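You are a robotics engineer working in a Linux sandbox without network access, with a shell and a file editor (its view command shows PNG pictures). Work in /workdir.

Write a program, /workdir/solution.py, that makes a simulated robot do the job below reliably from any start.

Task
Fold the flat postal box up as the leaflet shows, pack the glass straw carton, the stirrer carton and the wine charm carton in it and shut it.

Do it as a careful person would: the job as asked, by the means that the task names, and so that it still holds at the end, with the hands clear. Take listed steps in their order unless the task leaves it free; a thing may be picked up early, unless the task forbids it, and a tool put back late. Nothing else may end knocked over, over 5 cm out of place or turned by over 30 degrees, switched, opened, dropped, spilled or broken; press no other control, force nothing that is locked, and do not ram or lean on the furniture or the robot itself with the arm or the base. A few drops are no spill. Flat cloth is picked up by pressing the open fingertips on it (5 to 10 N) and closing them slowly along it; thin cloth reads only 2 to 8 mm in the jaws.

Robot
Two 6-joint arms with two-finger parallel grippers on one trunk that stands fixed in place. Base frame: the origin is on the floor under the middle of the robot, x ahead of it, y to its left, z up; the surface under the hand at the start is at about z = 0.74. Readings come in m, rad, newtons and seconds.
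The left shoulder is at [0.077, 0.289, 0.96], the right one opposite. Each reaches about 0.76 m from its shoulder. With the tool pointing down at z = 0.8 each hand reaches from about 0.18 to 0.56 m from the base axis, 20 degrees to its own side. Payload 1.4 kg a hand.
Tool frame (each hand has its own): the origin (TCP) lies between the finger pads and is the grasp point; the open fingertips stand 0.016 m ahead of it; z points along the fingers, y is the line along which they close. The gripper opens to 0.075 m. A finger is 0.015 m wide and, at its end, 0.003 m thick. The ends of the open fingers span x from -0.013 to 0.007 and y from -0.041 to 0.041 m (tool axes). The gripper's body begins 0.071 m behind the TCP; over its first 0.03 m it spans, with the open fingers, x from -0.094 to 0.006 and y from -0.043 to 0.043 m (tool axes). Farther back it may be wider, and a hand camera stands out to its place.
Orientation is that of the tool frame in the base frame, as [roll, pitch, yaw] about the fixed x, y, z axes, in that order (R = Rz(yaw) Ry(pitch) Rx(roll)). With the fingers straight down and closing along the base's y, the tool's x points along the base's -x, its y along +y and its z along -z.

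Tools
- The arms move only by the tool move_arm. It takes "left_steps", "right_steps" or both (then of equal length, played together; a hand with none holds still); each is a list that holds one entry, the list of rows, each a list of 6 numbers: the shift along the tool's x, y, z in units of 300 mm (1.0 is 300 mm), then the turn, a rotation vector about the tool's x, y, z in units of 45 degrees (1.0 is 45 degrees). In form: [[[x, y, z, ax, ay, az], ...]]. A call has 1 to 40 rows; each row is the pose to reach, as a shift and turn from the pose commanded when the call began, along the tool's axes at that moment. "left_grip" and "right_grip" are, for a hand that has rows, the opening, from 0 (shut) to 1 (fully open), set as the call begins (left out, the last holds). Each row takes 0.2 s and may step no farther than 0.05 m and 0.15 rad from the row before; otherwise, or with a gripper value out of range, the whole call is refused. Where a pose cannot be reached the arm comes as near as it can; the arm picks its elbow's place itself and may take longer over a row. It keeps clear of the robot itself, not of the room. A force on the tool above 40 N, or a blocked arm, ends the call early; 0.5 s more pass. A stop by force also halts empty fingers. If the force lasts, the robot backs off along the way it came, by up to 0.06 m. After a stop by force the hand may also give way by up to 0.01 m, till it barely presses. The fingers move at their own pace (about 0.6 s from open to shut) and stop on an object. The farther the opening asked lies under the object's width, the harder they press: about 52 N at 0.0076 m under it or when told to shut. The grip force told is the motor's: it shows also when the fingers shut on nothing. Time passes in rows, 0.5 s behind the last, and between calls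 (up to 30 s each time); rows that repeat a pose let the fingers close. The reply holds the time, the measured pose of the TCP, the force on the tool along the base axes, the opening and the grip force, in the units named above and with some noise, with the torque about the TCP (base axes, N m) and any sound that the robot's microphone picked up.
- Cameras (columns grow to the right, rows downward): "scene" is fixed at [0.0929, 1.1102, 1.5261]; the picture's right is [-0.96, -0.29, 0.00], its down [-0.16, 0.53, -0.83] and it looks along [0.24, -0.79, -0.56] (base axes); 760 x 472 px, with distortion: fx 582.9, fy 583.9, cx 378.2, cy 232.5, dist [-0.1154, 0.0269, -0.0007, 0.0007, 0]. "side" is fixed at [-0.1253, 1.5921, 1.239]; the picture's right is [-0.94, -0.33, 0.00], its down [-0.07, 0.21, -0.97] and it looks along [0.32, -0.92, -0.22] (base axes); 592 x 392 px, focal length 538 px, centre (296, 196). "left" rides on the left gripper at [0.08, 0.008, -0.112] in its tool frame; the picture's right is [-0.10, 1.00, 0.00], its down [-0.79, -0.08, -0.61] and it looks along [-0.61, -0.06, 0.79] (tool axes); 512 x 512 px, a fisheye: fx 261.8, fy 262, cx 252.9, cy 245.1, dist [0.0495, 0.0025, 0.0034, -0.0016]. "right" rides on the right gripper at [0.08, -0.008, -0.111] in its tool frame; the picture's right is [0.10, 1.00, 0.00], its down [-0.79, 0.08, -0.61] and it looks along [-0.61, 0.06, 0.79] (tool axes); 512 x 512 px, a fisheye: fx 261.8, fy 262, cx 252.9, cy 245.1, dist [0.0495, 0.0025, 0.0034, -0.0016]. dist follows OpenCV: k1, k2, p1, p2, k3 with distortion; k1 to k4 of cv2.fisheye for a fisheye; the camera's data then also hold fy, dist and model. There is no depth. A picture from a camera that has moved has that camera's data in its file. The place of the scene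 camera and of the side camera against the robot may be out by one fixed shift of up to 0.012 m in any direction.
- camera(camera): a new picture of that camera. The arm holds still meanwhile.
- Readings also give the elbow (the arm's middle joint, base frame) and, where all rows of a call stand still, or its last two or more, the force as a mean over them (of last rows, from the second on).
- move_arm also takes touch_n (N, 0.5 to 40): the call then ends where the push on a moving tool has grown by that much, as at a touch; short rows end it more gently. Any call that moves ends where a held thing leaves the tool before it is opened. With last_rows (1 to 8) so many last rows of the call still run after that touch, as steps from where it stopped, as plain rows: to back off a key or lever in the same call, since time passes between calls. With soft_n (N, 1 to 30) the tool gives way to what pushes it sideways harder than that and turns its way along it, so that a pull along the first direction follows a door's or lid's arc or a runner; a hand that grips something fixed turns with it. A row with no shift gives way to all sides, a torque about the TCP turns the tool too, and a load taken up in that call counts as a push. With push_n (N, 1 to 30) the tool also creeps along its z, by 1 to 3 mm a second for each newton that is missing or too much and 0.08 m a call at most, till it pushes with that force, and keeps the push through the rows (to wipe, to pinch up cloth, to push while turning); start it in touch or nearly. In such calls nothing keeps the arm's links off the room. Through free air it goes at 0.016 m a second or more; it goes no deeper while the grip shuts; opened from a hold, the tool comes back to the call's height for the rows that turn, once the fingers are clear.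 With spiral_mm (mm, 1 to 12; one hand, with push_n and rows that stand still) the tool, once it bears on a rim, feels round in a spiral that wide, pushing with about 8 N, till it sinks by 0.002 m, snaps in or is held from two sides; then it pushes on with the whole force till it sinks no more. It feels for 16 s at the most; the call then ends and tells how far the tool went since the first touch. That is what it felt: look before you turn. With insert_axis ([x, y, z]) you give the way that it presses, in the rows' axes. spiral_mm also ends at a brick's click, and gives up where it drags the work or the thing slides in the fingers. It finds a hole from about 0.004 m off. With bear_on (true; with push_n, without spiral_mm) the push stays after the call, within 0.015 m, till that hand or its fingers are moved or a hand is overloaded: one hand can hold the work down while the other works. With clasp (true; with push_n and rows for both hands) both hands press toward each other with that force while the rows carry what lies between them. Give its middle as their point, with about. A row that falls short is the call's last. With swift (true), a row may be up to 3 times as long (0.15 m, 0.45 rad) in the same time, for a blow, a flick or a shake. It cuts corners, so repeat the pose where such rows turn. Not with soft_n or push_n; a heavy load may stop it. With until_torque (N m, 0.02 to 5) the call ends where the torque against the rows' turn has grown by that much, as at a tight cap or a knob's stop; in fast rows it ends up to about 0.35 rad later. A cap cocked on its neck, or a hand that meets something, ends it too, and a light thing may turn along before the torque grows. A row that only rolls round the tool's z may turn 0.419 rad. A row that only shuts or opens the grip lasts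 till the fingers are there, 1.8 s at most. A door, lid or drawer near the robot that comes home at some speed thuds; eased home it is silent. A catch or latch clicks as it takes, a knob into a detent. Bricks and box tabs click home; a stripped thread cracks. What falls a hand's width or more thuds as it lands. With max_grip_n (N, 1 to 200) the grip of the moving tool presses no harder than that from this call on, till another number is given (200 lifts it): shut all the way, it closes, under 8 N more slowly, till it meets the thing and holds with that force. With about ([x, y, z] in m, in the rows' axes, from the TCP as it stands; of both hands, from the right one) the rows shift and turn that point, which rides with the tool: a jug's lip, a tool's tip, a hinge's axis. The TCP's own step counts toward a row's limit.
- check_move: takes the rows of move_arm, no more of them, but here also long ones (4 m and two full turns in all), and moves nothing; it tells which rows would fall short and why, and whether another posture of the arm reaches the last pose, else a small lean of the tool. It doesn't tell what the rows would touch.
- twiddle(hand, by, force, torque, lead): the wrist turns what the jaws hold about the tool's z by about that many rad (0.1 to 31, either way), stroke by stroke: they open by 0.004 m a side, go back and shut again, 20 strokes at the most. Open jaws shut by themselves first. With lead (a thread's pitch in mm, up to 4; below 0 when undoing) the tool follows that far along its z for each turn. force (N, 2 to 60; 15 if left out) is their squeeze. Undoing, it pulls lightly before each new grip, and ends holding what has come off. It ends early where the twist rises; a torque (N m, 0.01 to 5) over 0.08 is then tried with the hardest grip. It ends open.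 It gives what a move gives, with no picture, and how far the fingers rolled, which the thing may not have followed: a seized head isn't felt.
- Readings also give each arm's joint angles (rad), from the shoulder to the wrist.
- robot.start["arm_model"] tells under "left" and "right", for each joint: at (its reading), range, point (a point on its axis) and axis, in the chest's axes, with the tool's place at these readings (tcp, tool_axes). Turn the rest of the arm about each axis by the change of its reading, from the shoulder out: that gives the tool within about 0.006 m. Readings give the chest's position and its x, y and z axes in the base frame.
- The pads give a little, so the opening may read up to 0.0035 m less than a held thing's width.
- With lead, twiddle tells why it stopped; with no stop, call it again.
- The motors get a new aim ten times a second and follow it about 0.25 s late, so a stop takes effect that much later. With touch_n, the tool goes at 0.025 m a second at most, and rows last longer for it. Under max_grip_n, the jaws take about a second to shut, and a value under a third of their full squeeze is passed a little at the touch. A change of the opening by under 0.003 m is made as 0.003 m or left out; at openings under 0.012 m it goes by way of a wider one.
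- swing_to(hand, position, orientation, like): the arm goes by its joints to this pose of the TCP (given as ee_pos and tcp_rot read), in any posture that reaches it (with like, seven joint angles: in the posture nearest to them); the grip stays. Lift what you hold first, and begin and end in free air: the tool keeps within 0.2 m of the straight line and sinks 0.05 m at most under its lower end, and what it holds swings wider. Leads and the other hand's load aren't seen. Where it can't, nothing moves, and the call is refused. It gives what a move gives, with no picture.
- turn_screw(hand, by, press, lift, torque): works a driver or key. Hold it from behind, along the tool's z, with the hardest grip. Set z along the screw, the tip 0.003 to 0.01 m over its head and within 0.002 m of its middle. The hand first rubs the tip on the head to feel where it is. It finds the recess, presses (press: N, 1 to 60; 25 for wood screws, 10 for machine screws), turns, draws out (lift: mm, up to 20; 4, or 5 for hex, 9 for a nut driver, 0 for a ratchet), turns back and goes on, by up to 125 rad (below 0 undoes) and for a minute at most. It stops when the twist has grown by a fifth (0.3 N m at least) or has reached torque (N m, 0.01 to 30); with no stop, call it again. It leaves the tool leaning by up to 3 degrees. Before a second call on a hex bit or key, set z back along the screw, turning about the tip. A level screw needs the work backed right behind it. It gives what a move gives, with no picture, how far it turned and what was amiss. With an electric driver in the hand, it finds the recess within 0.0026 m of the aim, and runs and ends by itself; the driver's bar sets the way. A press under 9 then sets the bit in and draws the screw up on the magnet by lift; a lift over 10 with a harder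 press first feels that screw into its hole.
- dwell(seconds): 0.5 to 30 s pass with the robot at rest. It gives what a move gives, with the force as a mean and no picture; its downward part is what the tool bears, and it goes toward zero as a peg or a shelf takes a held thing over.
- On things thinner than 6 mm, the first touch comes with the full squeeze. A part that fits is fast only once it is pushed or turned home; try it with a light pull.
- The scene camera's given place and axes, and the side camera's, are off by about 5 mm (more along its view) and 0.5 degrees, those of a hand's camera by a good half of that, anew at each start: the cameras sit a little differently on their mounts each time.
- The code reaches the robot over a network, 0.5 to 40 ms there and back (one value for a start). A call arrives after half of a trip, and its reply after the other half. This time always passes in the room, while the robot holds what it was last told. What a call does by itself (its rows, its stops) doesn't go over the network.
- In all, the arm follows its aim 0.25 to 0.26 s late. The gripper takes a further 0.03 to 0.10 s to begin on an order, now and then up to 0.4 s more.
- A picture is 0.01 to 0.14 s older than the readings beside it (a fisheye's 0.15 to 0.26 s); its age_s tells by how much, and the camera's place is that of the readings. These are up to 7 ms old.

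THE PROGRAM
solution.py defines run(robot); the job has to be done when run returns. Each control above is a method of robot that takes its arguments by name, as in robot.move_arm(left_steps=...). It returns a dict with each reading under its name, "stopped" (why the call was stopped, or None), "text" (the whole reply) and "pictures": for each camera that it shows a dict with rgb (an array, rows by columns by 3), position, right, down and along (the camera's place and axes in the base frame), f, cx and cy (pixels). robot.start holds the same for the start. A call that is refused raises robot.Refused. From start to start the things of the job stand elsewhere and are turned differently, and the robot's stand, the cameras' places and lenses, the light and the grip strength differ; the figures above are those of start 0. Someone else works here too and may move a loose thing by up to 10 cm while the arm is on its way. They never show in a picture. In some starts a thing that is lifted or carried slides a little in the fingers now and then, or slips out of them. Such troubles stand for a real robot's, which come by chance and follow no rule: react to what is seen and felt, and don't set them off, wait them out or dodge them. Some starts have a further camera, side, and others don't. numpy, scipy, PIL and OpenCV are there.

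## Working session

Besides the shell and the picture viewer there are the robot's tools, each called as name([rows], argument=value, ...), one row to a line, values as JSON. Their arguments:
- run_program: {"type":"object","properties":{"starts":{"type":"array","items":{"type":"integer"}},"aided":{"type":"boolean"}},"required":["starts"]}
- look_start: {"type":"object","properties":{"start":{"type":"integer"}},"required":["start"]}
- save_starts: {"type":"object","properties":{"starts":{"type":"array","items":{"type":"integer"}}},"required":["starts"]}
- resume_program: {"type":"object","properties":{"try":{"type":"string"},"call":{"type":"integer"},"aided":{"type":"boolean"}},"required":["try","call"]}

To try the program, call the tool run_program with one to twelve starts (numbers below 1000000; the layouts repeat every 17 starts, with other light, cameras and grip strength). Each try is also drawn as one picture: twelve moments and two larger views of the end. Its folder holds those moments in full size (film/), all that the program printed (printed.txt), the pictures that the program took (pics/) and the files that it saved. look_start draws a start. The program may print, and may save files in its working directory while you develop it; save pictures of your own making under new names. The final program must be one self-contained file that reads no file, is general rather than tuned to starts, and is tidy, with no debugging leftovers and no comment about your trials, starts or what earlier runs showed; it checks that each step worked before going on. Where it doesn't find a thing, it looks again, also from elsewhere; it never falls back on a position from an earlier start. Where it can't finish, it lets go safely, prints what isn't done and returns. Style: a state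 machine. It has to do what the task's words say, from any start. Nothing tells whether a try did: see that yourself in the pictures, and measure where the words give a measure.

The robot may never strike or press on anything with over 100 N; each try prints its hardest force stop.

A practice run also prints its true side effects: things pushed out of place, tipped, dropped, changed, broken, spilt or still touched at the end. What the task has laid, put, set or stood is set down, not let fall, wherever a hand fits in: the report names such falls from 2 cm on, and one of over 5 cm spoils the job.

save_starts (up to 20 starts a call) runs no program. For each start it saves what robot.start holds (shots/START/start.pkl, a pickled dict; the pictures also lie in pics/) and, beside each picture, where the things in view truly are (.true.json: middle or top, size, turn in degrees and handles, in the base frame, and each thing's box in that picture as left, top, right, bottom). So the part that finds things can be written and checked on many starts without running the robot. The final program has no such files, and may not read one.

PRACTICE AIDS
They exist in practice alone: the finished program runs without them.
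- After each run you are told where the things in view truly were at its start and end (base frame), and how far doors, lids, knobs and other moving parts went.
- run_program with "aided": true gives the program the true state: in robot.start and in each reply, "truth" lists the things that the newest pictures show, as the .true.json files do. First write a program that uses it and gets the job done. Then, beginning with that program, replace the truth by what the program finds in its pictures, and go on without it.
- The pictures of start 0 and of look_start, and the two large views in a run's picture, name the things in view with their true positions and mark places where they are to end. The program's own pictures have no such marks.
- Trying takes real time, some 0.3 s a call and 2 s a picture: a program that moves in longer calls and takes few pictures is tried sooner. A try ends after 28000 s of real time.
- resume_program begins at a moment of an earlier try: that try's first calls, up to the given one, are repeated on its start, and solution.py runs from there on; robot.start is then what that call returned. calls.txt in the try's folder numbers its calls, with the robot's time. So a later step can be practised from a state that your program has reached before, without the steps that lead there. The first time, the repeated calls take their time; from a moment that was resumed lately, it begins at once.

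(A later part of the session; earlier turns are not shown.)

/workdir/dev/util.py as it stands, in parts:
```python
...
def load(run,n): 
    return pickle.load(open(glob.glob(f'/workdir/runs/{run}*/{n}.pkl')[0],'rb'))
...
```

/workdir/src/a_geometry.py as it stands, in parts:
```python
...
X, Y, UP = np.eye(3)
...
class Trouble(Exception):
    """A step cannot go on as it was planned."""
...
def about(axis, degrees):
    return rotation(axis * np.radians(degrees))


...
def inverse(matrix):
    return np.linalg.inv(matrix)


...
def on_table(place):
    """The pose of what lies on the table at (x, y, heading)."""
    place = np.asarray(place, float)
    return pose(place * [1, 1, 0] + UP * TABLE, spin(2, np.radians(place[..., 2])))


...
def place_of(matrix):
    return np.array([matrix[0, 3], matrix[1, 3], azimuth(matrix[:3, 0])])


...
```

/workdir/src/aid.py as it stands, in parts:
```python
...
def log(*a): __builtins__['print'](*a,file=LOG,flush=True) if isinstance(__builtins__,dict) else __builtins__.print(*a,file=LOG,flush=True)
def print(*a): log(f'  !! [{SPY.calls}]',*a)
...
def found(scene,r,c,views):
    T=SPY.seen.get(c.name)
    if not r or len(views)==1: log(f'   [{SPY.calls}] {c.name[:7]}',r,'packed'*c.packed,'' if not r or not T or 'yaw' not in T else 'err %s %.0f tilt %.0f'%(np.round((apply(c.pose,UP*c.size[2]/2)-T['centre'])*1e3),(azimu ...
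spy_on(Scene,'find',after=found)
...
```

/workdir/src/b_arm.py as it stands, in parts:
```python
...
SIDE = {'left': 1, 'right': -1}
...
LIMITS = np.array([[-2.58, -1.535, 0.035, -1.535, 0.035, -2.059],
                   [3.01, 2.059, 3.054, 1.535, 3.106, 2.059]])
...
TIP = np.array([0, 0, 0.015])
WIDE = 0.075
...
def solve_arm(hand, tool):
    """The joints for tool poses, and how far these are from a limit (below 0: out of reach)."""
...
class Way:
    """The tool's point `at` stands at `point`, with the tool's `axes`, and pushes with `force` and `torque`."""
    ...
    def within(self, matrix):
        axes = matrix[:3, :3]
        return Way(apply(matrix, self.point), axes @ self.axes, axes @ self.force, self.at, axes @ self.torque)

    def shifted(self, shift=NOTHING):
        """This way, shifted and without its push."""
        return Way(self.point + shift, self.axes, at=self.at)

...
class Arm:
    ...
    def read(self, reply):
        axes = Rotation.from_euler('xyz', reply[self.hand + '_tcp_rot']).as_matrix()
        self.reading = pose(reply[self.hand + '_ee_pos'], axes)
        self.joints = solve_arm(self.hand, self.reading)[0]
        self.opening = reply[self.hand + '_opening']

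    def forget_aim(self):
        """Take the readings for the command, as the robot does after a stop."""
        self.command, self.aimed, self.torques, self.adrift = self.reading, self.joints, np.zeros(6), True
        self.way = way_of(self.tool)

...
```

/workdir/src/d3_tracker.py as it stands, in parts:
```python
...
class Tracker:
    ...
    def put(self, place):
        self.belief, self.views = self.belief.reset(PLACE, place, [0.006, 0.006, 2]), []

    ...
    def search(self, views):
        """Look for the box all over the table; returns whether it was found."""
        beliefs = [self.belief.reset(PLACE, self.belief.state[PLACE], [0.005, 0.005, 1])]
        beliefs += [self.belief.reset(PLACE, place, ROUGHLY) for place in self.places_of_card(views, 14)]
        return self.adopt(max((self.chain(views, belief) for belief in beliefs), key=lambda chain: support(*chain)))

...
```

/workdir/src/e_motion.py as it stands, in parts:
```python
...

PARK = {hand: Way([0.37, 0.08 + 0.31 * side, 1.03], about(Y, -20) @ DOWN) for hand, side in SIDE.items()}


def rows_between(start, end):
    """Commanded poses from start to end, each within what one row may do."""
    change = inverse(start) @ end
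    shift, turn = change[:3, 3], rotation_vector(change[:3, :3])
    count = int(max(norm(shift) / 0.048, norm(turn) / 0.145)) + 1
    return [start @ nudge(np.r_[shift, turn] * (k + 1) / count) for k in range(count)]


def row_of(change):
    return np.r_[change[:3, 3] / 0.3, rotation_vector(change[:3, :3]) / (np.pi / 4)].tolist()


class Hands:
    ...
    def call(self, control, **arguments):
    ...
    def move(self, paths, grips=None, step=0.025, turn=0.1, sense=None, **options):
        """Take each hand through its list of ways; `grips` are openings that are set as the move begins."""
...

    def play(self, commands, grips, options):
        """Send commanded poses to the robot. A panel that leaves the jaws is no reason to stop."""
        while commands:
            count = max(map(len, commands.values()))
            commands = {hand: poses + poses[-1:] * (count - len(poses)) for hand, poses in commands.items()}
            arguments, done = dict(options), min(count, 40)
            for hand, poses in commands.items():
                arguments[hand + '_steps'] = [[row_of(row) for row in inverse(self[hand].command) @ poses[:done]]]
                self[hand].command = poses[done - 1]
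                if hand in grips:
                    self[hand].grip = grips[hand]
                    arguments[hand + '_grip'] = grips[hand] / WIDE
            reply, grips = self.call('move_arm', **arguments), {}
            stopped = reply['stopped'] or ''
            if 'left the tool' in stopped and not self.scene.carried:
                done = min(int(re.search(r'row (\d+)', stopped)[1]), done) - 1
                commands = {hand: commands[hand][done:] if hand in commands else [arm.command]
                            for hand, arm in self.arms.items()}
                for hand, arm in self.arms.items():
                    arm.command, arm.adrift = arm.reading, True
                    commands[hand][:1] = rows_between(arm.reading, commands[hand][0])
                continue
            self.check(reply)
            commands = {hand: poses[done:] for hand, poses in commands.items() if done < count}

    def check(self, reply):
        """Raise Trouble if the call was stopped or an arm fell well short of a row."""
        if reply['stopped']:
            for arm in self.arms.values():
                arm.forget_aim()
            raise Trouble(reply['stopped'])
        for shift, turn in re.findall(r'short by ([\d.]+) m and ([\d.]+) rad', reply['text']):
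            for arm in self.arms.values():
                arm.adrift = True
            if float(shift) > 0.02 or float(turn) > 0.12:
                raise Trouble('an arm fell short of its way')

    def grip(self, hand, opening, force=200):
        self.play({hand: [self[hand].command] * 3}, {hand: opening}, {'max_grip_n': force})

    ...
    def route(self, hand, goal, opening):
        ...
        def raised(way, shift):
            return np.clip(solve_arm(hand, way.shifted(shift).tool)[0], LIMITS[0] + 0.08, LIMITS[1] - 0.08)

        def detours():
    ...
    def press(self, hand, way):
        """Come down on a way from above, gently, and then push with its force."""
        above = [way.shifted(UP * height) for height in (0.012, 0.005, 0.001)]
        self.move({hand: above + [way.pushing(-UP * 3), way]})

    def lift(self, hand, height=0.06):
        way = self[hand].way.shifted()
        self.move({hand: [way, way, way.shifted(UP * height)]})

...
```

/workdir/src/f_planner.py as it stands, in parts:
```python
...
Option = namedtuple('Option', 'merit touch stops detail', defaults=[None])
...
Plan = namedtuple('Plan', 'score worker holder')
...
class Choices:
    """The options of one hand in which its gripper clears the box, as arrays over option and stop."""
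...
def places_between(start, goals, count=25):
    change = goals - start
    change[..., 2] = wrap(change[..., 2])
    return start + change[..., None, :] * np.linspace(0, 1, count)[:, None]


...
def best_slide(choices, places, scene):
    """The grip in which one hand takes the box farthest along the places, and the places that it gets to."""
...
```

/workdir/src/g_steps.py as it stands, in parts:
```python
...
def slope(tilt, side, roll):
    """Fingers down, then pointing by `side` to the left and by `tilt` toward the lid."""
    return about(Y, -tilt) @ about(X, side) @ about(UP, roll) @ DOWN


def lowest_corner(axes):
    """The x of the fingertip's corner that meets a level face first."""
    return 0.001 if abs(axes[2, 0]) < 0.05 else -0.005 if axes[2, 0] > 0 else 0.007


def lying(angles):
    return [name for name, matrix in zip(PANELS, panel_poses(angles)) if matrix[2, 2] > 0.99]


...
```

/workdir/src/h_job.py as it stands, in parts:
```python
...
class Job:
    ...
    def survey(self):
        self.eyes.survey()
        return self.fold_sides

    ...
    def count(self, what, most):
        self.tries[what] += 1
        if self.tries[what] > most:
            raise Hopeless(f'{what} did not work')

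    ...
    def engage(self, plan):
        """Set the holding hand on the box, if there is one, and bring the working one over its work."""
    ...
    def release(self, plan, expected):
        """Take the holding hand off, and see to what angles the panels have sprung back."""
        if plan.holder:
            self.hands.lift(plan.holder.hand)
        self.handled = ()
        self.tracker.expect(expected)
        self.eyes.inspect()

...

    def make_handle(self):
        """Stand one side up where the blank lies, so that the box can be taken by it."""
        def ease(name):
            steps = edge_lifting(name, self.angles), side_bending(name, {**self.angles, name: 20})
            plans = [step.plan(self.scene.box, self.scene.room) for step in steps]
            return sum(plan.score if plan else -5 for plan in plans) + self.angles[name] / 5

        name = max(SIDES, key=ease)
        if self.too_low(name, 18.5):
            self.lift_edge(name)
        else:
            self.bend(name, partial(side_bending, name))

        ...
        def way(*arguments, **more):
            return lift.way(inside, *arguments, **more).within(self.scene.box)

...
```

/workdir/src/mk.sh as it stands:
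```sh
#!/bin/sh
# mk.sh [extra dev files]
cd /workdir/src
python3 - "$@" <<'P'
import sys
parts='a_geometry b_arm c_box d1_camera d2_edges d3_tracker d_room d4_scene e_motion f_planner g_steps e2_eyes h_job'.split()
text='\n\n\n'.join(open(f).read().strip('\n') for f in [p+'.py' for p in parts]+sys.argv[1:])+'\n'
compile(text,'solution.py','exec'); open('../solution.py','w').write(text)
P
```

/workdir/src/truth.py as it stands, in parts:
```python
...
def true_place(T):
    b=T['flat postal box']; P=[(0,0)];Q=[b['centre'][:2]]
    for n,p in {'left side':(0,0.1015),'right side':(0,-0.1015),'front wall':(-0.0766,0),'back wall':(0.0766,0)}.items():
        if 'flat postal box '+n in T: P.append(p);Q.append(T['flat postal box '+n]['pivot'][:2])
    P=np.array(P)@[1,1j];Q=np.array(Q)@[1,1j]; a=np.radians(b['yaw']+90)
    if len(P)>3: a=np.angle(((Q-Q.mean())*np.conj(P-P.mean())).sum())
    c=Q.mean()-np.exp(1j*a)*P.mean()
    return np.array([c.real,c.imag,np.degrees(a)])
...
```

```bash
cd /workdir/src; cat g_steps.py
```

```text
# ======================================================================== the steps

# With the box at these places (x, y, heading), both arms reach its sides, its body, or its lid while that lies flat.
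SIDES_HOME, BODY_HOME, LID_HOME = np.array([[0.41, 0.15, 30], [0.41, 0.17, 82], [0.52, 0.135, 160]])
RIM = 0.056


def _finger_skin():
    """Points on the shut fingers, from their tip."""
    points = []
    for z in np.r_[np.linspace(0.0145, -0.005, 20), np.linspace(-0.007, -0.055, 21)]:
        thickness = np.interp(-z, [-0.015, 0, 0.02, 0.04, 0.057], [0.003, 0.0048, 0.01, 0.017, 0.024])
        points += product((0.0065, np.interp(-z, [-0.015, 0.04], [-0.005, -0.05])), (thickness, -thickness), [z])
    return np.array(points) - TIP


FINGER_SKIN = _finger_skin()

# The middle of the free edge by which a panel is folded, its width, and how far aside a hand may take it.
FreeEdge = namedtuple('FreeEdge', 'spot width aside')
FREE_EDGES = {'side_l': FreeEdge((0, 0.1548), 0.0533, 0.05), 'side_r': FreeEdge((0, -0.1548), 0.0533, 0.05),
              'wing_l': FreeEdge((0.218, 0.142), 0.045, 0.018), 'wing_r': FreeEdge((0.218, -0.142), 0.045, 0.018)}


def home_for(name):
    return SIDES_HOME if name in SIDES else LID_HOME


def rest_after(fold):
    """The angle to which card springs back from a fold that was held for some seconds."""
    return 0.64 * max(fold - 11, 0)


def edge_height(name, angles):
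    return apply(panel_pose(name, angles), [*FREE_EDGES[name].spot, 0])[2]


def lean(toward, tilt, roll):
    """Fingers down, then pointing by `tilt` toward an azimuth; `roll` turns the jaws."""
    return about(UP, toward) @ about(Y, -tilt) @ about(UP, roll) @ DOWN


def slope(tilt, side, roll):
    """Fingers down, then pointing by `side` to the left and by `tilt` toward the lid."""
    return about(Y, -tilt) @ about(X, side) @ about(UP, roll) @ DOWN


def lowest_corner(axes):
    """The x of the fingertip's corner that meets a level face first."""
    return 0.001 if abs(axes[2, 0]) < 0.05 else -0.005 if axes[2, 0] > 0 else 0.007


def lying(angles):
    return [name for name, matrix in zip(PANELS, panel_poses(angles)) if matrix[2, 2] > 0.99]


# ---- a hand that holds the box down

def hold_stops(way, opening, later, angles):
    yield Stop('above', way.shifted(UP * 0.06), opening, angles)
    yield Stop('hold', way, opening, angles)
    yield Stop('alone', way.shifted(), opening, {**angles, **later})


def floor_holds(spots, force, later, angles):
    """Options to press the shut fingers on flat card, at spots that are given with their merit."""
    leans = [(0, 0, roll) for roll in range(0, 360, 60)] + list(product(range(0, 360, 45), (18, 35), range(0, 360, 90)))
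    touch = lying(angles)
    return [Option(merit - tilt / 200, touch,
                   partial(hold_stops, Way([*spot, 0.001], lean(toward, tilt, roll), -UP * force), 0, later))
            for spot, merit in spots for toward, tilt, roll in leans]


def rim_holds(force, later, places=(-0.06, 0, 0.06), azimuths=(-90, -45, 0, 45, 90), tilts=(20, 35, 48)):
    """Options to press the shut fingers on the top of the front wall."""
    return [Option(-tilt / 200 - abs(y) * 3, FRONT_WALL + EARS[:2],
                   partial(hold_stops, Way([-0.0732, y, RIM], lean(toward, tilt, roll), -UP * force), 0, later))
            for y, toward, tilt, roll in product(places, azimuths, tilts, range(0, 360, 45))]


# ---- raising a flat panel by its edge, between the open jaws of one hand

class JawLift(namedtuple('JawLift', 'name along flip side')):
    """One fingertip presses the blank inside of the crease; the other one grips the panel's edge and rises."""

    def way(self, inside, roll, opening, press=0, lift=0, pull=0):
        crease, outward, _, axis = hinge(self.name, {})
        crease = crease + axis * (([*FREE_EDGES[self.name].spot, 0] - crease) @ axis + self.along)
        across = outward * np.cos(np.radians(roll)) + UP * np.sin(np.radians(roll))
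        up = cross(axis, across)
        fingers = about(across, self.side) @ -up
        axes = frame(fingers, cross(across * self.flip, fingers))
        at = np.array([lowest_corner(axes), -self.flip * opening / 2, TIP[2]])
        force = up * lift - UP * press - outward * pull
        return Way(crease - outward * inside + UP * CARD / 2, axes, force, at, cross(across * opening, up * lift))

    def rows(self, inside, rest):
        """The panel's angle, the hand's roll, the opening and the outer finger's lift, as the hand rolls."""
        width, first = FREE_EDGES[self.name].width, np.radians(-2.4)
        height = width * np.sin(np.radians(rest) - first) - inside * np.sin(first)
        for roll in first + np.radians([0, 2, 4.5, 7, 10, 13.5, 17, 21]):
            slant = np.arcsin(min((height + inside * np.sin(roll)) / width, 0.94))
            angle = np.degrees(roll + slant)
            opening = width * np.cos(slant) + inside * np.cos(roll) + CARD / 2 * np.sin(slant)
            lift = 0.19 / width * min((angle - rest) / 13, 1) * np.cos(slant)
            yield angle, np.degrees(roll), opening, lift * (1 if rest < 2 else np.interp(slant, [0.1, 0.5], [0.7, 0]))

    def inside(self, opening, rest):
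        return opening - FREE_EDGES[self.name].width * np.cos(np.radians(rest))

    def stops(self, angles):
        inside = self.inside(0.069, angles[self.name])
        yield Stop('hover', self.way(inside, -2.4, WIDE).shifted(UP * 0.06), WIDE, angles)
        yield Stop('work', self.way(inside, -2.4, WIDE, 24), WIDE, angles)
        yield Stop('work', self.way(inside, 20, 0.06, 24), 0.06, {**angles, self.name: 50})


def edge_lifting(name, angles):
    touch, aside = with_children(name) + lying(angles), FREE_EDGES[name].aside * 0.6
    lifts = [JawLift(name, *rest) for rest in product((0, -aside, aside), (1, -1), (0, -12, 12, -25, 25))]
    options = [Option(-abs(lift.side) / 100 - abs(lift.along) * 6, touch, lift.stops, lift) for lift in lifts]
    return Step(Choices(options, angles, presses=True), home=home_for(name))


# ---- pushing a panel round with the shut fingers

def against(name, angles, spot, axes, force):
    """The shut fingers touch the outer face of a panel, with their tip behind that spot of the blank."""
    matrix, number, skin = panel_pose(name, angles), NUMBER[name], FINGER_SKIN @ axes.T
    local = skin @ matrix[:3, :3] + [*spot, 0]
    over = ((local >= PANEL_LOW[number]) & (local <= PANEL_HIGH[number]))[:, :2].all(1)
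    tip = apply(matrix, [*spot, -local[over, 2].max()])
    tip[2] = max(tip[2], -skin[:, 2].min())
    return Way(tip, axes, matrix[:3, 2] * force)


def behind(name, angles, spot, axes, force, depth=0.014):
    """The shut fingers touch a rising panel from outside, with their tip `depth` below that spot of its edge."""
    _, outward, normal, _ = hinge(name, angles)
    away, skin = hinge(name, {}).outward, FINGER_SKIN @ axes.T
    if outward @ away < 0:
        return against(name, angles, spot - away[:2] * depth, axes, force)
    edge = apply(panel_pose(name, angles), [*spot, 0])
    height = max(edge[2] - depth, 0) - skin[:, 2].min()
    below = edge[2] - height - skin[:, 2]
    offsets = np.where(below >= 0, -below * (outward @ away) / max(outward[2], 0.05) - skin @ away, -1)
    contact = skin[offsets.argmax()]
    inward = 0 if name == 'lid' else np.interp(outward[2], [0.35, 0.8], [5, 0])
    return Way(edge + away * offsets.max() + UP * (height - edge[2]) + contact, axes,
               normal * force - outward * inward, TIP + contact @ axes)


def push_stops(name, spot, axes, stages, angles):
    """Get behind a panel's free edge and push it through the stages: (phase, angles, force)."""
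    rest, away = sum(angles[key] for key in stages[0][1]), hinge(name, {}).outward
    first = behind(name, angles, spot, axes, 0)
    under = (apply(panel_pose(name, angles), [*spot, 0]) - apply(first.tool, TIP)) @ away
    back = away * (under + 0.014) if rest < 90 else -hinge(name, angles).normal * 0.015
    yield Stop('hover', first.shifted(back + UP * 0.05), 0, angles)
    yield Stop('near', first.shifted(back), 0, angles)
    yield Stop('work', first.pushing(first.force * 0.8), 0, angles)
    for phase, stage, force in stages:
        more, state = sum(stage.values()) - rest, {**angles, **stage}
        if more > 5:
            yield Stop(phase, behind(name, state, spot, axes, force * min(more / 14, 1)), 0, state)


def pushing_leans(inward, gap):
    """Axes, with their merit, in which the fingertips get under an edge that stands `gap` above the table."""
    gap = np.clip(gap, 0.008, 0.016)
    for turn, tilt, roll in product((0, -30, 30, -60, 60), (8, 20, 32, 42), range(0, 360, 45)):
        axes = lean(azimuth(inward) + turn, tilt, roll)
        skin = FINGER_SKIN @ axes.T
        height, reach = skin[:, 2] - skin[:, 2].min(), skin @ inward
        bite = reach[height < gap - 0.005].max() - reach[(height > gap - 0.001) & (height < gap + 0.008)].max()
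        if bite > 0.0005:
            yield axes, min(bite, 0.004) * 100 - abs(turn) / 250 - 0.4


def sweeping(name, angles):
    """Fold a side or a wing far over, so that it springs back to a right angle."""
    edge, (_, outward, _, axis) = FREE_EDGES[name], hinge(name, {})
    rising = (20, 30, 42, 55, 68, 82, 96, 110, 124, 136)
    if name in SIDES:
        stages = [('work', {name: angle}, 3.8) for angle in rising] + [('bear', {name: 143}, 11), ('bear', {name: 149}, 20)]
        spots = [((x, outward[1] * y), 3 * y - 1.5 * abs(x)) for x in (-0.11, -0.05, 0, 0.05, 0.11) for y in (-0.04, -0.01, 0.02)]
    else:
        stages = [('work', {name: angle}, 4.5) for angle in rising + (148, 158, 166)]
        spots = [((0.218 + x, -outward[1] * y), -3 * y) for x in (-0.06, -0.03, 0, 0.03) for y in (0, 0.02, 0.045)]
    options = [Option(merit - 0.1 * abs(k), with_children(name) + ['lid'],
                      partial(push_stops, name, edge.spot + axis[:2] * edge.aside * k, axes, stages))
               for axes, merit in pushing_leans(-outward, edge_height(name, angles)) for k in (0, -1, 1)]
    holds = floor_holds(spots, 16, stages[-1][1], angles)
    return Step(Choices(options, angles), Choices(holds, angles, presses=True), home_for(name))


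# ---- rolling the front wall over the ears

# The front wall's angle as it rises, and by how much its top and the inner wall give meanwhile.
FRONT_RISE = [(12, 4, 3), (22, 8, 7), (32, 10, 9), (44, 10, 9), (56, 9, 8), (68, 8, 7), (80, 8, 7), (90, 12, 10)]
# The inner fingertip's place from the front crease, the tool's tilt, the opening, the angles of the
# wall's top and of the inner wall, and the push of the outer finger on the front wall.
FRONT_ROLL = [(0.024, 0.091, 22, 0.066, 28, 12, 0), (0.036, 0.08, 22, 0.066, 47, 12, 0),
              (0.043, 0.068, 22, 0.066, 66, 12, 0), (0.046, 0.056, 22, 0.06, 80, 14, 0),
              (0.0455, 0.046, 17, 0.051, 86, 22, 3), (0.0435, 0.035, 11, 0.047, 88, 36, 7),
              (0.041, 0.023, 5, 0.043, 90, 46, 9), (0.0385, 0.012, 0, 0.04, 90, 52, 9)]


def roll_stops(y, side, roll, angles):
    stages = [('work', {'front': front, 'top': max(angles['top'] + top / 2, top), 'inner': max(angles['inner'] + inner / 2, inner)}, 3.2)
              for front, top, inner in FRONT_RISE]
    forward = Y * np.sign(slope(26, side, roll)[0, 1])
    for phase, way, _, state in push_stops('inner', np.array([-0.188, y]), slope(26, side, roll), stages, angles):
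        opening = np.interp(state['front'], [25, 68], [0, 0.066])
        yield Stop(phase, Way(way.point, way.axes, way.force, way.at + forward * opening / 2), opening, state)
    for x, z, tilt, opening, top, inner, push in FRONT_ROLL:
        axes, state = slope(tilt, side, roll), {**angles, 'front': 90, 'top': top, 'inner': inner}
        force, torque = hinge('inner', state).normal * 6.5 + X * push, cross(-axes @ forward * opening, X * push)
        way = Way(PANELS['front'].crease + [x, y, z], axes, force, TIP + forward * opening / 2, torque)
        yield Stop('roll', way, opening, state)


def rolling(angles):
    """Push the front wall up with the shut fingers, then roll the inner wall over it between the opened jaws."""
    touch = FRONT_WALL + EARS[:2] + ('floor',)
    options = [Option(-abs(y) * 6 - abs(side) / 100, touch, partial(roll_stops, y, side, roll))
               for y, side, roll in product((0, -0.025, 0.025), (0, -15, 15, -30, 30), (90, -90))]
    spots = [((x, y), 0.1 - 3 * abs(y) - 3 * x) for x in (0.03, 0.055) for y in (-0.05, -0.025, 0, 0.025, 0.05)]
    holds = floor_holds(spots, 15, {'front': 90, 'top': 45, 'inner': 45}, angles)
    return Step(Choices(options, angles), Choices(holds, angles, presses=True), BODY_HOME)


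def seating(angles):
    """Press the top of the front wall, so that the inner wall's tabs go home in their slots."""
    presses = rim_holds(18, {}, (0, -0.03, 0.03), range(0, 360, 45), (4, 12, 22))
    return Step(Choices(presses, angles, presses=True), home=BODY_HOME)


# ---- turning a panel that is held by its faces

def pinch(name, angles, spot, slant, flip):
    """The jaws hold a spot of a panel; the fingers point at its crease, turned by `slant` in its plane."""
    _, outward, normal, _ = hinge(name, angles)
    fingers = about(normal, slant) @ -outward
    point = apply(panel_pose(name, angles), [*spot, CARD / 2])
    return Way(point, frame(fingers, cross(normal * flip, fingers)), at=NOTHING)


def pinch_stops(first, turning, last, opening, angles):
    """Take a panel at `first`, turn it through the pairs (way, angles) and let it go at the pair `last`."""
    yield Stop('hover', first.withdrawn(0.045), opening, angles)
    yield Stop('near', first, opening, angles)
    for way, state in turning:
        yield Stop('work', way, CARD, state)
    yield Stop('ease', last[0], 0.024, last[1])
    yield Stop('leave', last[0].withdrawn(0.042), 0.024, last[1])


def bend_stops(name, spot, slant, flip, lag, fold, rest, along, angles):
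    """Bend a panel to the angle `fold` and let it go at `rest`; the jaws meet it turned ahead by `lag`."""
    def held(angle, force=NOTHING):
        state = {**angles, **along, name: angle}
        return pinch(name, state, spot, slant, flip).pushing(force), state

    start, opening = angles[name] + lag, 0.04 if name == 'flap' else 0.032
    first = Way(pinch(name, angles, spot, slant, flip).point, held(start)[0].axes, at=NOTHING)
    first = first.shifted(UP * max(0.002 - gripper_balls(first.tool, opening)[:, 2].min(), 0))
    turning = [held(angle, -UP * (0 if name == 'flap' else 2)) for angle in np.linspace(start, fold, 8)]
    return pinch_stops(first, turning, held(rest), opening, angles)


def side_bending(name, angles):
    """One hand bends a side; the table bears the blank against it."""
    lags = [lag for lag in (0, 15, 25, 35, 45) if lag == 0 or angles[name] + lag < 70]
    y = hinge(name, {}).outward[1] * 0.146
    options = [Option((fold - 110) / 60 - abs(slant) / 100 - lag / 60 - abs(x) * 4, [name, 'floor'],
                      partial(bend_stops, name, (x, y), slant, flip, lag, fold, rest_after(fold), {}))
               for x, slant, flip, lag, fold in product((0, -0.04, 0.04), (0, -20, 20, -40, 40), (1, -1), lags, (110, 94))]
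    return Step(Choices(options, angles), home=SIDES_HOME)


def ear_grip(name, reach, height, slant, flip):
    """The spot, slant and flip for a pinch that takes an ear from above."""
    along, across = hinge(name, {}).outward[0], hinge(PANELS[name].parent, {}).outward[1]
    return (along * (0.0732 + reach), across * (0.1015 + height)), along * across * (90 + slant), flip


def ear_bending(name, angles):
    """Take an ear from above and turn it about its upright crease, in two goes where the wrist cannot turn so far."""
    side, options = PANELS[name].parent, []
    folds = (161, 115) if angles[name] < 40 else (161,)
    for reach, slant, flip, lag, fold in product((0.044, 0.05), (0, -15, 15, -28, 28, -40, 40), (1, -1), (0, 18), folds):
        grip = ear_grip(name, reach, 0.0475, slant, flip)
        fingers = apply(pinch(name, {side: 90, name: fold}, *grip).tool, FINGER_SKIN + TIP)
        if np.abs(fingers[fingers[:, 2] < RIM, 1]).max() < 0.0965:
            options.append(Option((fold - 161) / 80 - abs(slant) / 100 - (reach - 0.044) * 10 - lag / 100, (name, side),
                                  partial(bend_stops, name, *grip, lag, fold, rest_after(fold), {side: 90.5})))
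    spots = [((x, y), -abs(x) - abs(y)) for x in (-0.165, -0.105, -0.05, 0, 0.05, 0.105, 0.17) for y in (-0.065, 0, 0.065)
             if ('inner' if x < -0.08 else 'lid' if x > 0.08 else 'floor') in lying(angles)]
    holds = floor_holds(spots, 12, {name: 130}, angles)
    return Step(Choices(options, angles), Choices(holds, angles, presses=True), BODY_HOME)


def tip_stops(ear, grip, tilt, angles):
    def held(floor, front, force):
        state = {**angles, 'floor': floor, 'front': front}
        return pinch(ear, state, *grip).pushing(-UP * force), state

    turning = [held(angle, max(angle, angles['front']), min(angle / 4, 4)) for angle in np.linspace(0, tilt, 6)]
    return pinch_stops(turning[0][0], turning, held(0, rest_after(tilt), 0), 0.032, angles)


def front_tipping(angles):
    """Take the box by a front ear and tip it forward, so that the table bends the front wall up."""
    options = [Option((tilt - 38) / 20 - abs(slant) / 100, (ear, PANELS[ear].parent),
                      partial(tip_stops, ear, ear_grip(ear, 0.036, 0.041, slant, flip), tilt))
               for ear, slant, flip, tilt in product(EARS[:2], (0, -15, 15, -28, 28), (1, -1), (38, 32))]
    return Step(Choices(options, angles), home=BODY_HOME)


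def flap_bending(angles):
    options = [Option(-abs(slant) / 200 - lag / 60 - abs(y) * 2, ['flap'],
                      partial(bend_stops, 'flap', (0.305, y), slant, flip, lag, 137, rest_after(137), {}))
               for y, slant, flip, lag in product((0, -0.045, 0.045), (0, -20, 20, -40, 40), (1, -1), (0, 15, 30))]
    return Step(Choices(options, angles), Choices(rim_holds(10, {}), angles, presses=True), BODY_HOME)


def raise_stops(wing, flip, first_slant, last_slant, top, angles):
    across = hinge(wing, {}).outward[1]

    def held(back, lid, slant, push):
        state = {**angles, 'back': back, 'lid': lid}
        _, outward, normal, _ = hinge('back', state)
        way = pinch(wing, state, (0.196, across * 0.128), across * slant, flip)
        return way if push is None else way.pushing(normal * push + outward * 1.5), state

    turning = [held(angles['back'] + (top - angles['back']) * share, max(angles['lid'] * (1 - share), min(50 * share, 7)),
                    first_slant + (last_slant - first_slant) * share, min(20 * share, 3)) for share in np.linspace(0, 1, 8)]
    last = held(top * 0.62, 0, (first_slant + last_slant) / 2, None)
    return pinch_stops(turning[0][0].shifted(), turning, last, 0.03, angles)


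def back_raising(angles):
    """Take the lid loosely by a wing and stand the back wall up."""
    options = [Option((top - 86) / 30 - abs(first - last) / 100, WINGS, partial(raise_stops, wing, flip, first, last, top))
               for wing, flip, top, first, last in product(WINGS, (1, -1), (86, 76), (0, -25), (-10, -25, -40, -55))]
    spots = [((x, y), -3 * abs(y)) for x in (-0.03, 0) for y in (-0.05, 0, 0.05)]
    holds = floor_holds(spots, 12, {'back': 86, 'lid': 7}, angles)
    return Step(Choices(options, angles), Choices(holds, angles, presses=True), BODY_HOME)


# ---- sliding the box, packing it and shutting it

def take_stops(way, opening, distance, angles):
    yield Stop('hover', way.withdrawn(distance), opening, angles)
    yield Stop('near', way, opening, angles)


def side_grips(angles):
    """The choices for taking the box by a side that stands."""
    options = [Option(-abs(x) * 3 - abs(slant) / 100, [name], partial(take_stops, way, 0.034, 0.05), name)
               for name, x, slant, flip in product(SIDES, (0, -0.03, 0.03), (0, -25, 25), (1, -1)) if angles[name] > 45
               for way in [pinch(name, angles, (x, hinge(name, {}).outward[1] * 0.138), slant, flip)]]
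    return Choices(options, angles) if options else None


def carton_grips(carton):
    """Ways to hold a carton across its width, in its own frame, each with its merit."""
    length = carton.size[0]
    for x, tilt, roll in product((0, -0.2 * length, 0.2 * length), (0, -12, 12, -24, 24, -34, 34), (0, 180)):
        axes = slope(tilt, 0, roll)
        yield Way([x, 0, 0.003], axes, at=np.array([lowest_corner(axes), 0, TIP[2]])), -abs(tilt) / 100 - abs(x) * 15


def upright_stops(way, opening, height, angles):
    yield Stop('hover', way.shifted(UP * height), opening, angles)
    yield Stop('near', way.shifted(UP * height / 2), opening, angles)
    yield Stop('work', way, opening, angles)


def picking(carton, grips, scene):
    relative, opening = inverse(scene.box) @ carton.pose, min(carton.size[1] + 0.024, WIDE)
    options = [Option(merit, (THINGS, 'floor'), partial(upright_stops, way.within(relative), opening, 0.08), way)
               for way, merit in grips]
    return Step(Choices(options, scene.angles))


def placing(hand, carton, grips, slots, angles):
    options = [Option(merit, ['floor'],
                      partial(upright_stops, way.within(pose([*slot, CARD], about(UP, turn))), carton.size[1] + 0.004, 0.08), way)
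               for (way, merit), slot, turn in product(grips, slots, (0, 180))]
    return Step(Choices(options, angles), home=BODY_HOME, hands=[hand])


SHUTTING = ([('work', {'back': back, 'lid': lid}, 2)
             for back, lid in ((44, 5), (55, 7), (66, 9), (78, 11), (87, 15), (88, 26), (88, 36), (88, 44))]
            + [('tuck', {'back': 88, 'lid': 50 + 6 * k}, 2 + 0.8 * k) for k in range(6)]
            + [('alone', {'back': 89, 'lid': 85}, 6), ('alone', {'back': 90, 'lid': 89}, 6)])


def shutting(angles):
    """One hand pushes the lid over; the fingers of the other stand on the front wall and lead the flap in."""
    options = [Option(merit - abs(y) * 2, ('lid', 'flap'), partial(push_stops, 'lid', np.array([0.262, y]), axes, SHUTTING))
               for axes, merit in pushing_leans(-X, 0.016) for y in (0, -0.03, 0.03)]
    guides = []
    for y, side, roll in product((0, -0.03, 0.03), (0, -15, 15), (90, 270)):
        axes = slope(21, side, roll)
        way = Way([-0.0738, y, 0.0555], axes, -UP * 14, np.array([lowest_corner(axes), -np.sign(axes[0, 1]) * 0.0055, TIP[2]]))
        guides.append(Option(-abs(side) / 100 - abs(y) * 2, FRONT_WALL + EARS[:2] + ('flap',),
                             partial(hold_stops, way, 0.005, {'back': 88, 'lid': 65, 'flap': 105})))
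    return Step(Choices(options, angles), Choices(guides, angles, presses=True), BODY_HOME, in_line=12)
```

```bash
cd /workdir; python3 - <<'E'
import pickle,numpy as np
np.set_printoptions(precision=3,suppress=True,linewidth=200)
R=pickle.load(open('runs/095_start13/rec.pkl','rb'))
for i,k in enumerate(R):
    if 567<=k['call']<=574 or 583<=k['call']<=596: print(k['call'],k['name'],round(k['time'],1),k['r']['left_ee_pos'],np.round(k['r']['left_contact_force']),k['r']['left_opening'],k['r']['left_grasp_force'],k['ways']['left']['force'].round(1),k['angles'].get('wing_l'))
E
sed -n 570,574p runs/095_start13/calls.txt
```

```text
568 move_arm 1062.8 [0.2913, 0.3924, 0.8147] [ 4.  1. -2.] 0.0751 0.1 [0. 0. 0.] 0.2
569 dwell 1063.8 [0.2912, 0.3924, 0.8146] [ 3.  1. -2.] 0.0751 0.2 [0. 0. 0.] 0.2
571 move_arm 1067.1 [0.2874, 0.3928, 0.7552] [ 1. -2. 20.] 0.0748 0.0 [  0.1   0.  -16. ] 0.2
572 move_arm 1067.8 [0.2897, 0.3902, 0.7568] [-1.  1.  0.] 0.0717 0.0 [  0.1   0.  -16. ] 0.2
573 move_arm 1068.5 [0.289, 0.3905, 0.758] [ 3.  4. -3.] 0.0717 0.2 [0. 0. 0.] 0.2
574 move_arm 1069.6 [0.2885, 0.3902, 0.758] [ 0.  2. -2.] 0.0748 0.2 [0. 0. 0.] 0.2
583 move_arm 1081.1 [0.3191, 0.3017, 0.8319] [0. 0. 2.] 0.0748 0.1 [0. 0. 0.] 0.2
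584 swing_to 1081.9 [0.319, 0.3017, 0.8319] [0. 1. 2.] 0.0748 0.1 [0. 0. 0.] 0.2
585 move_arm 1085.7 [0.2912, 0.3928, 0.8163] [3. 1. 0.] 0.0748 0.0 [0. 0. 0.] 0.2
586 dwell 1086.7 [0.2909, 0.3927, 0.8159] [ 3.  1. -0.] 0.0748 0.1 [0. 0. 0.] 0.2
588 move_arm 1090.0 [0.287, 0.392, 0.7553] [ 1.  0. 19.] 0.0748 0.0 [  0.1   0.  -16. ] 0.2
589 move_arm 1095.9 [0.2871, 0.392, 0.7553] [-1. -1. 19.] 0.0728 3.8 [  0.1   0.  -16. ] 0.2
590 move_arm 1097.2 [0.2908, 0.3923, 0.7555] [-10.   0.  26.] 0.0656 8.2 [  6.    0.3 -24. ] 1.7
591 move_arm 1097.9 [0.2915, 0.3925, 0.757] [-9.  0. 24.] 0.0656 6.9 [  6.    0.3 -23. ] 4.5
592 move_arm 1098.7 [0.2924, 0.3927, 0.7587] [-9. -1. 21.] 0.0656 6.9 [  6.1   0.3 -21.6] 7.8
593 move_arm 1099.9 [0.2936, 0.393, 0.7608] [-10.  -1.  21.] 0.0649 10.7 [  6.3   0.3 -20.4] 12.1
594 move_arm 1100.6 [0.2954, 0.3931, 0.7627] [-11.   0.  21.] 0.0649 9.5 [  6.5   0.3 -19.9] 16.4
595 move_arm 1101.9 [0.2971, 0.3937, 0.765] [-9.  1. 20.] 0.0643 9.7 [  6.8   0.3 -19.9] 21.6
596 move_arm 1102.7 [0.2989, 0.3941, 0.767] [-10.  -0.  21.] 0.0636 6.6 [  6.6   0.3 -20. ] 26.5
570 1063.8 s camera
571 1067.1 s move_arm
572 1067.8 s move_arm
573 1068.5 s move_arm
574 1069.6 s move_arm
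```

```bash
cd /workdir/src; cat > sub.py <<'E'
def sub(f,a,b):
    t=open('/workdir/src/'+f).read(); assert t.count(a)==1,(f,a[:60],t.count(a)); open('/workdir/src/'+f,'w').write(t.replace(a,b))
E
python3 - <<'E'
from sub import sub
sub('aid.py',"'packed'*c.packed","'packed'*bool(c.packed)")
sub('e_motion.py','''        """Send commanded poses to the robot. A panel that leaves the jaws is no reason to stop."""
''','''        """Send commanded poses to the robot; go on after a row that is just out of reach, or where card left the jaws."""
''')
sub('e_motion.py','''            stopped = reply['stopped'] or ''
            if 'left the tool' in stopped and not self.scene.carried:
                done = min(int(re.search(r'row (\\d+)', stopped)[1]), done) - 1
                commands = {hand: commands[hand][done:] if hand in commands else [arm.command]
                            for hand, arm in self.arms.items()}
                for hand, arm in self.arms.items():
                    arm.command, arm.adrift = arm.reading, True
                    commands[hand][:1] = rows_between(arm.reading, commands[hand][0])
                continue
            self.check(reply)
            commands = {hand: poses[done:] for hand, poses in commands.items() if done < count}
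''','''            slip = re.search(r'row (\\d+).*left the tool', reply['stopped'] or '')
            if slip and not self.scene.carried:
                done = min(int(slip[1]), done) - 1
                commands = {hand: commands.get(hand, [arm.command] * count) for hand, arm in self.arms.items()}
                for arm in self.arms.values():
                    arm.command, arm.adrift = arm.reading, True
            else:
                self.check(reply)
                for row, shift, turn in re.findall(r'row (\\d+):[^;]*; short by ([\\d.]+) m and ([\\d.]+) rad', reply['text']):
                    done = min(int(row), done)
                for hand, poses in commands.items():
                    self[hand].command = poses[done - 1]
            commands = {hand: rows_between(self[hand].command, poses[done]) + poses[done + 1:]
                        for hand, poses in commands.items() if done < count}
''')
sub('e_motion.py',"""            return np.clip(solve_arm(hand, way.shifted(shift).tool)[0], LIMITS[0] + 0.08, LIMITS[1] - 0.08)
""","""            return np.clip(solve_arm(hand, way.shifted(shift).tool)[0], *EASY_JOINTS)
""")
sub('e_motion.py',"""for hand, side in SIDE.items()}

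""","""for hand, side in SIDE.items()}
EASY_JOINTS = LIMITS[0] + [0.12, 0.12, 0.8, 0.12, 0.12, 0.12], LIMITS[1] - 0.12

""")
E
grep -rh "short by" /workdir/runs/*/log.txt /workdir/runs/*/printed.txt 2>/dev/null | cut -c1-230 | sed 's/[0-9.]\+/N/g' | sort | uniq -c | sort -rn | head -8
```

```text
      6 eased ["row N (row N: the arm can't take that pose from this posture; short by N m and N rad)"]
      3 HALT  ['right hand out of reach, approached as far as the arm can: row N (row N: the arm would meet the other arm; short by N m and N rad)']
      3    [N] left hand out of reach: row N (row N: the arm would meet the other arm; short by N m and N rad)
      2 ( roached as far as the arm can: row N (row N: the arm would meet the other arm; short by N m and N rad)'] )
      2    [N] left hand out of reach: row N (row N: the arm would meet the robot's body; short by N m and N rad)
      1 left hand would fall short: row N (row N: joint N at its end (N is at the shoulder); short by N m and N rad; no clear posture reaches the last pose from here)
      1 HALT  ['right hand out of reach, approached as far as the arm can: row N (row N: joint N, N at its end (N is at the shoulder); short by N m and N rad)']
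      1 HALT  ["left hand out of reach, approached as far as the arm can: row N (row N: the arm would meet the robot's body; short by N m and N rad)"]
```

```bash
cd /workdir; python3 - <<'E'
import pickle,glob
seen=set()
for f in sorted(glob.glob('runs/*/rec.pkl'))[-40:]:
    try: R=pickle.load(open(f,'rb'))
    except Exception as e: continue
    for i,k in enumerate(R):
        if not isinstance(k,dict) or 'r' not in k: continue
        for key,v in k['r'].items():
            if key not in seen:
                seen.add(key)
                if not key.startswith(('left_','right_','chest','time')): print(f[5:16],k['call'],repr(key),str(v)[:260], k['time']-R[i-1]['time'])
E
grep -rh -B1 -A1 "eased" runs/*/log.txt runs/*/printed.txt | head -12 | cut -c1-260
```

```text
eased ["row 1 (row 1: the arm can't take that pose from this posture; short by 0.0 m and 0.052 rad)"]
up t=21 | l (-16 82 19) e(-16 0 -21) F(-2 2 19) g75 | box -2 3 1 -0 0 
L N=4 F=14 share=0.8 g=69 4.2 z=0.0,-2.6: 0(4,69) 4(4,69) 7(3,69) 0(0,44) -> 0.3
eased ["row 1 (row 1: the arm can't take that pose from this posture; short by 0.0 m and 0.07 rad)"]
up t=41 | l (-11 75 17) e(-11 -6 -23) F(-4 3 24) g74 | box -2 2 2 0 0 
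L N=6 F=14 share=0.8 g=67 6.8 z=0.2,-2.5: 1(7,67) 5(6,67) 8(5,67) 11(5,67) 0(0,50) 0(0,35) -> 0.1
eased ["row 1 (row 1: the arm can't take that pose from this posture; short by 0.0 m and 0.07 rad)"]
up t=61 | l (-17 77 15) e(-17 -4 -25) F(-4 3 27) g75 | box -2 -1 1 0 0 
--
L N=17 F=24 share=0.8 g=70 14.9 z=-0.6,-3.1: 6(14,70) 10(14,69) 14(13,68) 17(15,68) 16(5,59) 17(13,52) 19(14,49) 22(14,49) 24(14,49) 26(14,49) 29(15,48) 31(14,48) 33(15,48) 36(14,48) 38(14,48) 41(14,48) -> 15.7
eased ["row 1 (row 1: the arm can't take that pose from this posture; short by 0.0 m and 0.052 rad)"]
up t=187 | l (-18 -61 7) e(-18 20 -33) F(-5 4 32) g75 | box -1 0 2 0 0 L=16Traceback (most recent call last):
  File "<stdin>", line 11, in <module>
KeyError: 'time'
```

```bash
cd /workdir; python3 - <<'E'
import pickle,glob
seen=set()
for f in sorted(glob.glob('runs/*/rec.pkl')):
    try: R=pickle.load(open(f,'rb'))
    except Exception as e: continue
    for i,k in enumerate(R):
        if not isinstance(k,dict) or 'r' not in k: continue
        for key,v in k['r'].items():
            if key not in seen:
                seen.add(key)
                if not key.startswith(('left_','right_','chest','time')): print(f[5:16],k.get('call'),repr(key),str(v)[:260])
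E
grep -n "eased" -r dev/*.py | head -5 | cut -c1-220
```

```text
004_start0/ None 'stopped' None
004_start0/ None 'text' time: 1.0
left_ee_pos: [0.3836, 0.2412, 0.8855]
left_tcp_rot: [3.136, 0.021, -3.133]
left_contact_force: [1.5, 1.3, 2.9]
left_torque: [0.05, 0.08, 0.04]
left_opening: 0.075
left_grasp_force: 0.1
left_joint angles: [0.162, 0.415, 0.0, 1.698, 1.009, 1.58, 0.169]
004_start0/ None "left joints allow a turn about the tool's z of" [2.793, -1.222]
004_start0/ None "right joints allow a turn about the tool's z of" [1.047, -3.142]
004_start0/ None 'left hand out of reach, approached as far as the arm can' row 9 (row 9: the arm would meet the robot's body; short by 0.01 m and 0.07 rad)
005_start0/ None 'truth' [{'name': 'flat postal box', 'centre': [0.393, 0.166, 0.741], 'size': [0.203, 0.153, 0.003], 'yaw': -92.0, 'tilt': 0, 'foot_top_z': [0.74, 0.743]}, {'name': 'glass straw carton', 'centre': [0.25, -0.158, 0.753], 'size': [0.125, 0.04, 0.019], 'yaw': 71.0, 'tilt
011_start0/ None 'stops so far' 1
011_start0/ None 'stopped in row 1 (right hand)' the arm was blocked (hand on something outside); the commanded pose is now the measured one
012_start0/ None 'right hand out of reach, approached as far as the arm can' row 1 (row 1: the arm would meet the other arm; short by 0.023 m and 0.07 rad)
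016_start0/ None 'stopped in row 2 (left hand)' the force on the tool passed its limit at 40 N (the readings are from after the stop); the commanded pose is now the measured one
019_start0/ None 'stopped in row 5 (left hand)' the force on the tool passed its limit at 40 N (the readings are from after the stop); the commanded pose is now the measured one
025_start0/ 186 'the right forearm leant on something, up to 19 N' 
030_start0/ 6 'stopped in row 8 (right hand)' the force on the tool passed its limit at 40 N (the readings are from after the stop); the commanded pose is now the measured one
038_start0/ 251 'stopped in row 10 (right hand)' the held thing left the tool; the commanded pose is now the measured one
040_start0/ 252 'stopped in row 14 (right hand)' the held thing left the tool; the commanded pose is now the measured one
040_start0/ 258 'stopped in row 2 (right hand)' the held thing left the tool; the commanded pose is now the measured one
041_start0/ 253 'stopped in row 3 (right hand)' the held thing left the tool; the commanded pose is now the measured one
041_start0/ 267 'heard' click, click
071_start0/ 371 'stopped in row 1 (left hand)' the force on the tool passed its limit at 40 N (the readings are from after the stop); the commanded pose is now the measured one
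095_start0/ 530 'stopped in row 5 (right hand)' the held thing left the tool; the commanded pose is now the measured one
```

```bash
cd /workdir/src; python3 - <<'E'
from sub import sub
t=open('e_motion.py').read()
a=t.index('    def play(self'); b=t.index('    def grip(self')
t=t[:a]+'''    def play(self, commands, grips, options):
        """Send commanded poses to the robot, and go on with them where a call ends early for no grave reason."""
        while commands:
            count = max(map(len, commands.values()))
            commands = {hand: poses + poses[-1:] * (count - len(poses)) for hand, poses in commands.items()}
            arguments, done = dict(options), min(count, 40)
            for hand, poses in commands.items():
                arguments[hand + '_steps'] = [[row_of(row) for row in inverse(self[hand].command) @ poses[:done]]]
                if hand in grips:
                    self[hand].grip = grips[hand]
                    arguments[hand + '_grip'] = grips[hand] / WIDE
            reply, grips = self.call('move_arm', **arguments), {}
            slip = re.search(r'row (\\d+).*left the tool', reply['stopped'] or '')
            if slip and not self.scene.carried:
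                done = min(int(slip[1]), done) - 1
                commands = {hand: commands.get(hand, [arm.command] * count) for hand, arm in self.arms.items()}
                for arm in self.arms.values():
                    arm.command, arm.adrift = arm.reading, True
            else:
                done = self.rows_played(reply, done)
                for hand, poses in commands.items():
                    self[hand].command = poses[done - 1]
            commands = {hand: rows_between(self[hand].command, poses[done]) + poses[done + 1:]
                        for hand, poses in commands.items() if done < count}

    def rows_played(self, reply, sent):
        """Raises Trouble if the call was stopped, or if an arm fell well short of the row with which it ended."""
        shorts = np.array(re.findall(r'row (\\d+):[^;]*; short by ([\\d.]+) m and ([\\d.]+) rad', reply['text']), float)
        if reply['stopped'] or (shorts.reshape(-1, 3)[:, 1:] > [0.02, 0.12]).any():
            for arm in self.arms.values():
                arm.forget_aim()
            raise Trouble(reply['stopped'] or 'an arm fell short of its way')
        for arm in self.arms.values():
            arm.adrift |= len(shorts) > 0
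        return int(shorts[0, 0]) if len(shorts) else sent

'''+t[b:]
t=t.replace("        self.check(reply)\n","        self.rows_played(reply, 0)\n")
open('e_motion.py','w').write(t)
sub('g_steps.py','''def carton_grips(''','''def floor_drags(angles):
    """The choices for dragging the box with the open fingertips on its floor."""
    options = [Option(-abs(x) * 3 - abs(y) * 3 - abs(tilt) / 100, lying(angles), partial(take_stops, way, WIDE, 0.06))
               for x, y, heading, tilt in product((0.03, -0.02), (0, -0.04, 0.04), range(0, 360, 45), (0, -20, 20))
               for axes in [about(UP, heading) @ slope(tilt, 0, 0)]
               for way in [Way([x, y, 0.002], axes, -UP * 12, np.array([lowest_corner(axes), 0, TIP[2]]))]]
    return Choices(options, angles)


def carton_grips(''')
sub('h_job.py','''    def make_handle(self):''','''    def drag(self, places):
        self.count('sliding the box', 30)
        stance, places = best_slide(floor_drags(self.angles), places, self.scene)
        hand, path = self.engage(Plan(0, stance, None))
        self.hands.press(hand, path['near'][0].way)
        grip = path['near'][0].way.within(inverse(self.scene.box))
        ways = [grip.within(box) for box in on_table(places)]
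        try:
            self.hands.move({hand: ways[1:]}, step=0.012, turn=0.06)
        finally:
            self.tracker.put(place_of(self.hands[hand].tool @ inverse(grip.tool)))
        self.hands.lift(hand)
        self.release(Plan(0, stance, None), {})

    def make_handle(self):''')
E
cat > x.py <<'E'
def experiment(job):
    job.survey()
    for d in ([-0.03,0.06,25],[0.05,-0.05,-40],[0,0,15]):
        here=place_of(job.scene.box); t0=true_place(SPY.seen); job.drag(places_between(here,here+d))
        log('asked',d,'got',true_place(SPY.seen)-t0)
E
./mk.sh truth.py aid.py x.py
```

```text
(no output)
```

run_program(starts=[0], aided=true)

```text
start 0: the program ran to its end; ended at 163 s after 74 calls; force stops 0; side effects: none; picture: runs/096_start0/film.png
truly, at the start (base frame, m): flat postal box middle [0.393, 0.166, 0.741], turned -92.0 degrees; glass straw carton middle [0.25, -0.158, 0.753], turned 71.0 degrees; flat postal box inside top [0.395, 0.166, 0.743], turned -92.0 degrees; stirrer carton middle [0.319, -0.185, 0.753], turned 68.0 degrees; wine charm carton middle [0.387, -0.213, 0.754], turned 65.0 degrees; white order tray middle [0.319, -0.185, 0.746], turned 68.0 degrees; flat postal box front wall middle [0.29, 0.169, 0.741], turned to -0.0 degrees (shut 90.0, open 0.0); flat postal box wall top middle [0.26, 0.17, 0.741], turned to -0.0 degrees (shut 90.0, open 0.0); flat postal box right front ear middle [0.287, 0.041, 0.741], turned to -0.0 degrees (shut 90.0, open 0.0); flat postal box inner wall middle [0.231, 0.171, 0.741], turned to 0.0 degrees (shut 90.0, open 0.0); flat postal box right side middle [0.39, 0.038, 0.741], turned to 0.0 degrees (shut 90.0, open 0.0); flat postal box left front ear middle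 [0.295, 0.297, 0.741], turned to -0.0 degrees (shut 90.0, open 0.0); flat postal box back wall middle [0.497, 0.162, 0.741], turned to -0.0 degrees (shut 90.0, open 0.0); flat postal box left side middle [0.397, 0.294, 0.741], turned to 0.0 degrees (shut 90.0, open 0.0); flat postal box right back ear middle [0.492, 0.035, 0.741], turned to 0.0 degrees (shut 90.0, open 0.0); flat postal box left back ear middle [0.5, 0.29, 0.741], turned to 0.0 degrees (shut 90.0, open 0.0)
truly, at the end (base frame, m): flat postal box middle [0.389, 0.162, 0.741], turned -91.0 degrees; glass straw carton middle [0.25, -0.158, 0.753], turned 71.0 degrees; flat postal box inside top [0.39, 0.161, 0.743], turned -91.0 degrees; stirrer carton middle [0.319, -0.185, 0.753], turned 68.0 degrees; wine charm carton middle [0.387, -0.213, 0.754], turned 65.0 degrees; flat postal box front wall middle [0.285, 0.164, 0.742], turned to 0.0 degrees (shut 90.0, open 0.0); flat postal box wall top middle [0.256, 0.165, 0.742], turned to 0.0 degrees (shut 90.0, open 0.0); flat postal box left side middle [0.392, 0.29, 0.742], turned to 0.2 degrees (shut 90.0, open 0.0); flat postal box back wall middle [0.492, 0.159, 0.742], turned to 0.0 degrees (shut 90.0, open 0.0); flat postal box left front ear middle [0.289, 0.292, 0.742], turned to 0.0 degrees (shut 90.0, open 0.0); flat postal box inner wall middle [0.226, 0.166, 0.742], turned to 0.0 degrees (shut 90.0, open 0.0); flat postal box right side middle [0.385, 0.033, 0.742], turned to 0.2 degrees (shut 90.0, open 0.0); flat postal box right front ear middle [0.283, 0.036, 0.742], turned to 0.0 degrees (shut 90.0, open 0.0); flat postal box left back ear middle [0.494, 0.287, 0.742], turned to 0.1 degrees (shut 90.0, open 0.0); flat postal box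 right back ear middle [0.488, 0.031, 0.742], turned to 0.2 degrees (shut 90.0, open 0.0); flat postal box lid middle [0.59, 0.157, 0.742], turned to -0.0 degrees (shut 90.0, open 0.0)
truly, parts that move: flat postal box front wall turns from 90 (shut) to 0 (open) degrees: -0 at the start, -0 to -0 on the way, 0 at the end; flat postal box wall top turns from 90 (shut) to 0 (open) degrees: -0 at the start, -0 to -0 on the way, 0 at the end; flat postal box right front ear turns from 90 (shut) to 0 (open) degrees: -0 at the start, -0 to -0 on the way, 0 at the end; flat postal box inner wall turns from 90 (shut) to 0 (open) degrees: 0 at the start, 0 to 0 on the way, 0 at the end; flat postal box right side turns from 90 (shut) to 0 (open) degrees: 0 at the start, 0 to 0.2 on the way, 0.2 at the end; flat postal box left front ear turns from 90 (shut) to 0 (open) degrees: -0 at the start, -0 to -0 on the way, 0 at the end; flat postal box back wall turns from 90 (shut) to 0 (open) degrees: -0 at the start, -0 to -0 on the way, 0 at the end; flat postal box left side turns from 90 (shut) to 0 (open) degrees: 0 at the start, 0 to 0.2 on the way, 0.2 at the end
```

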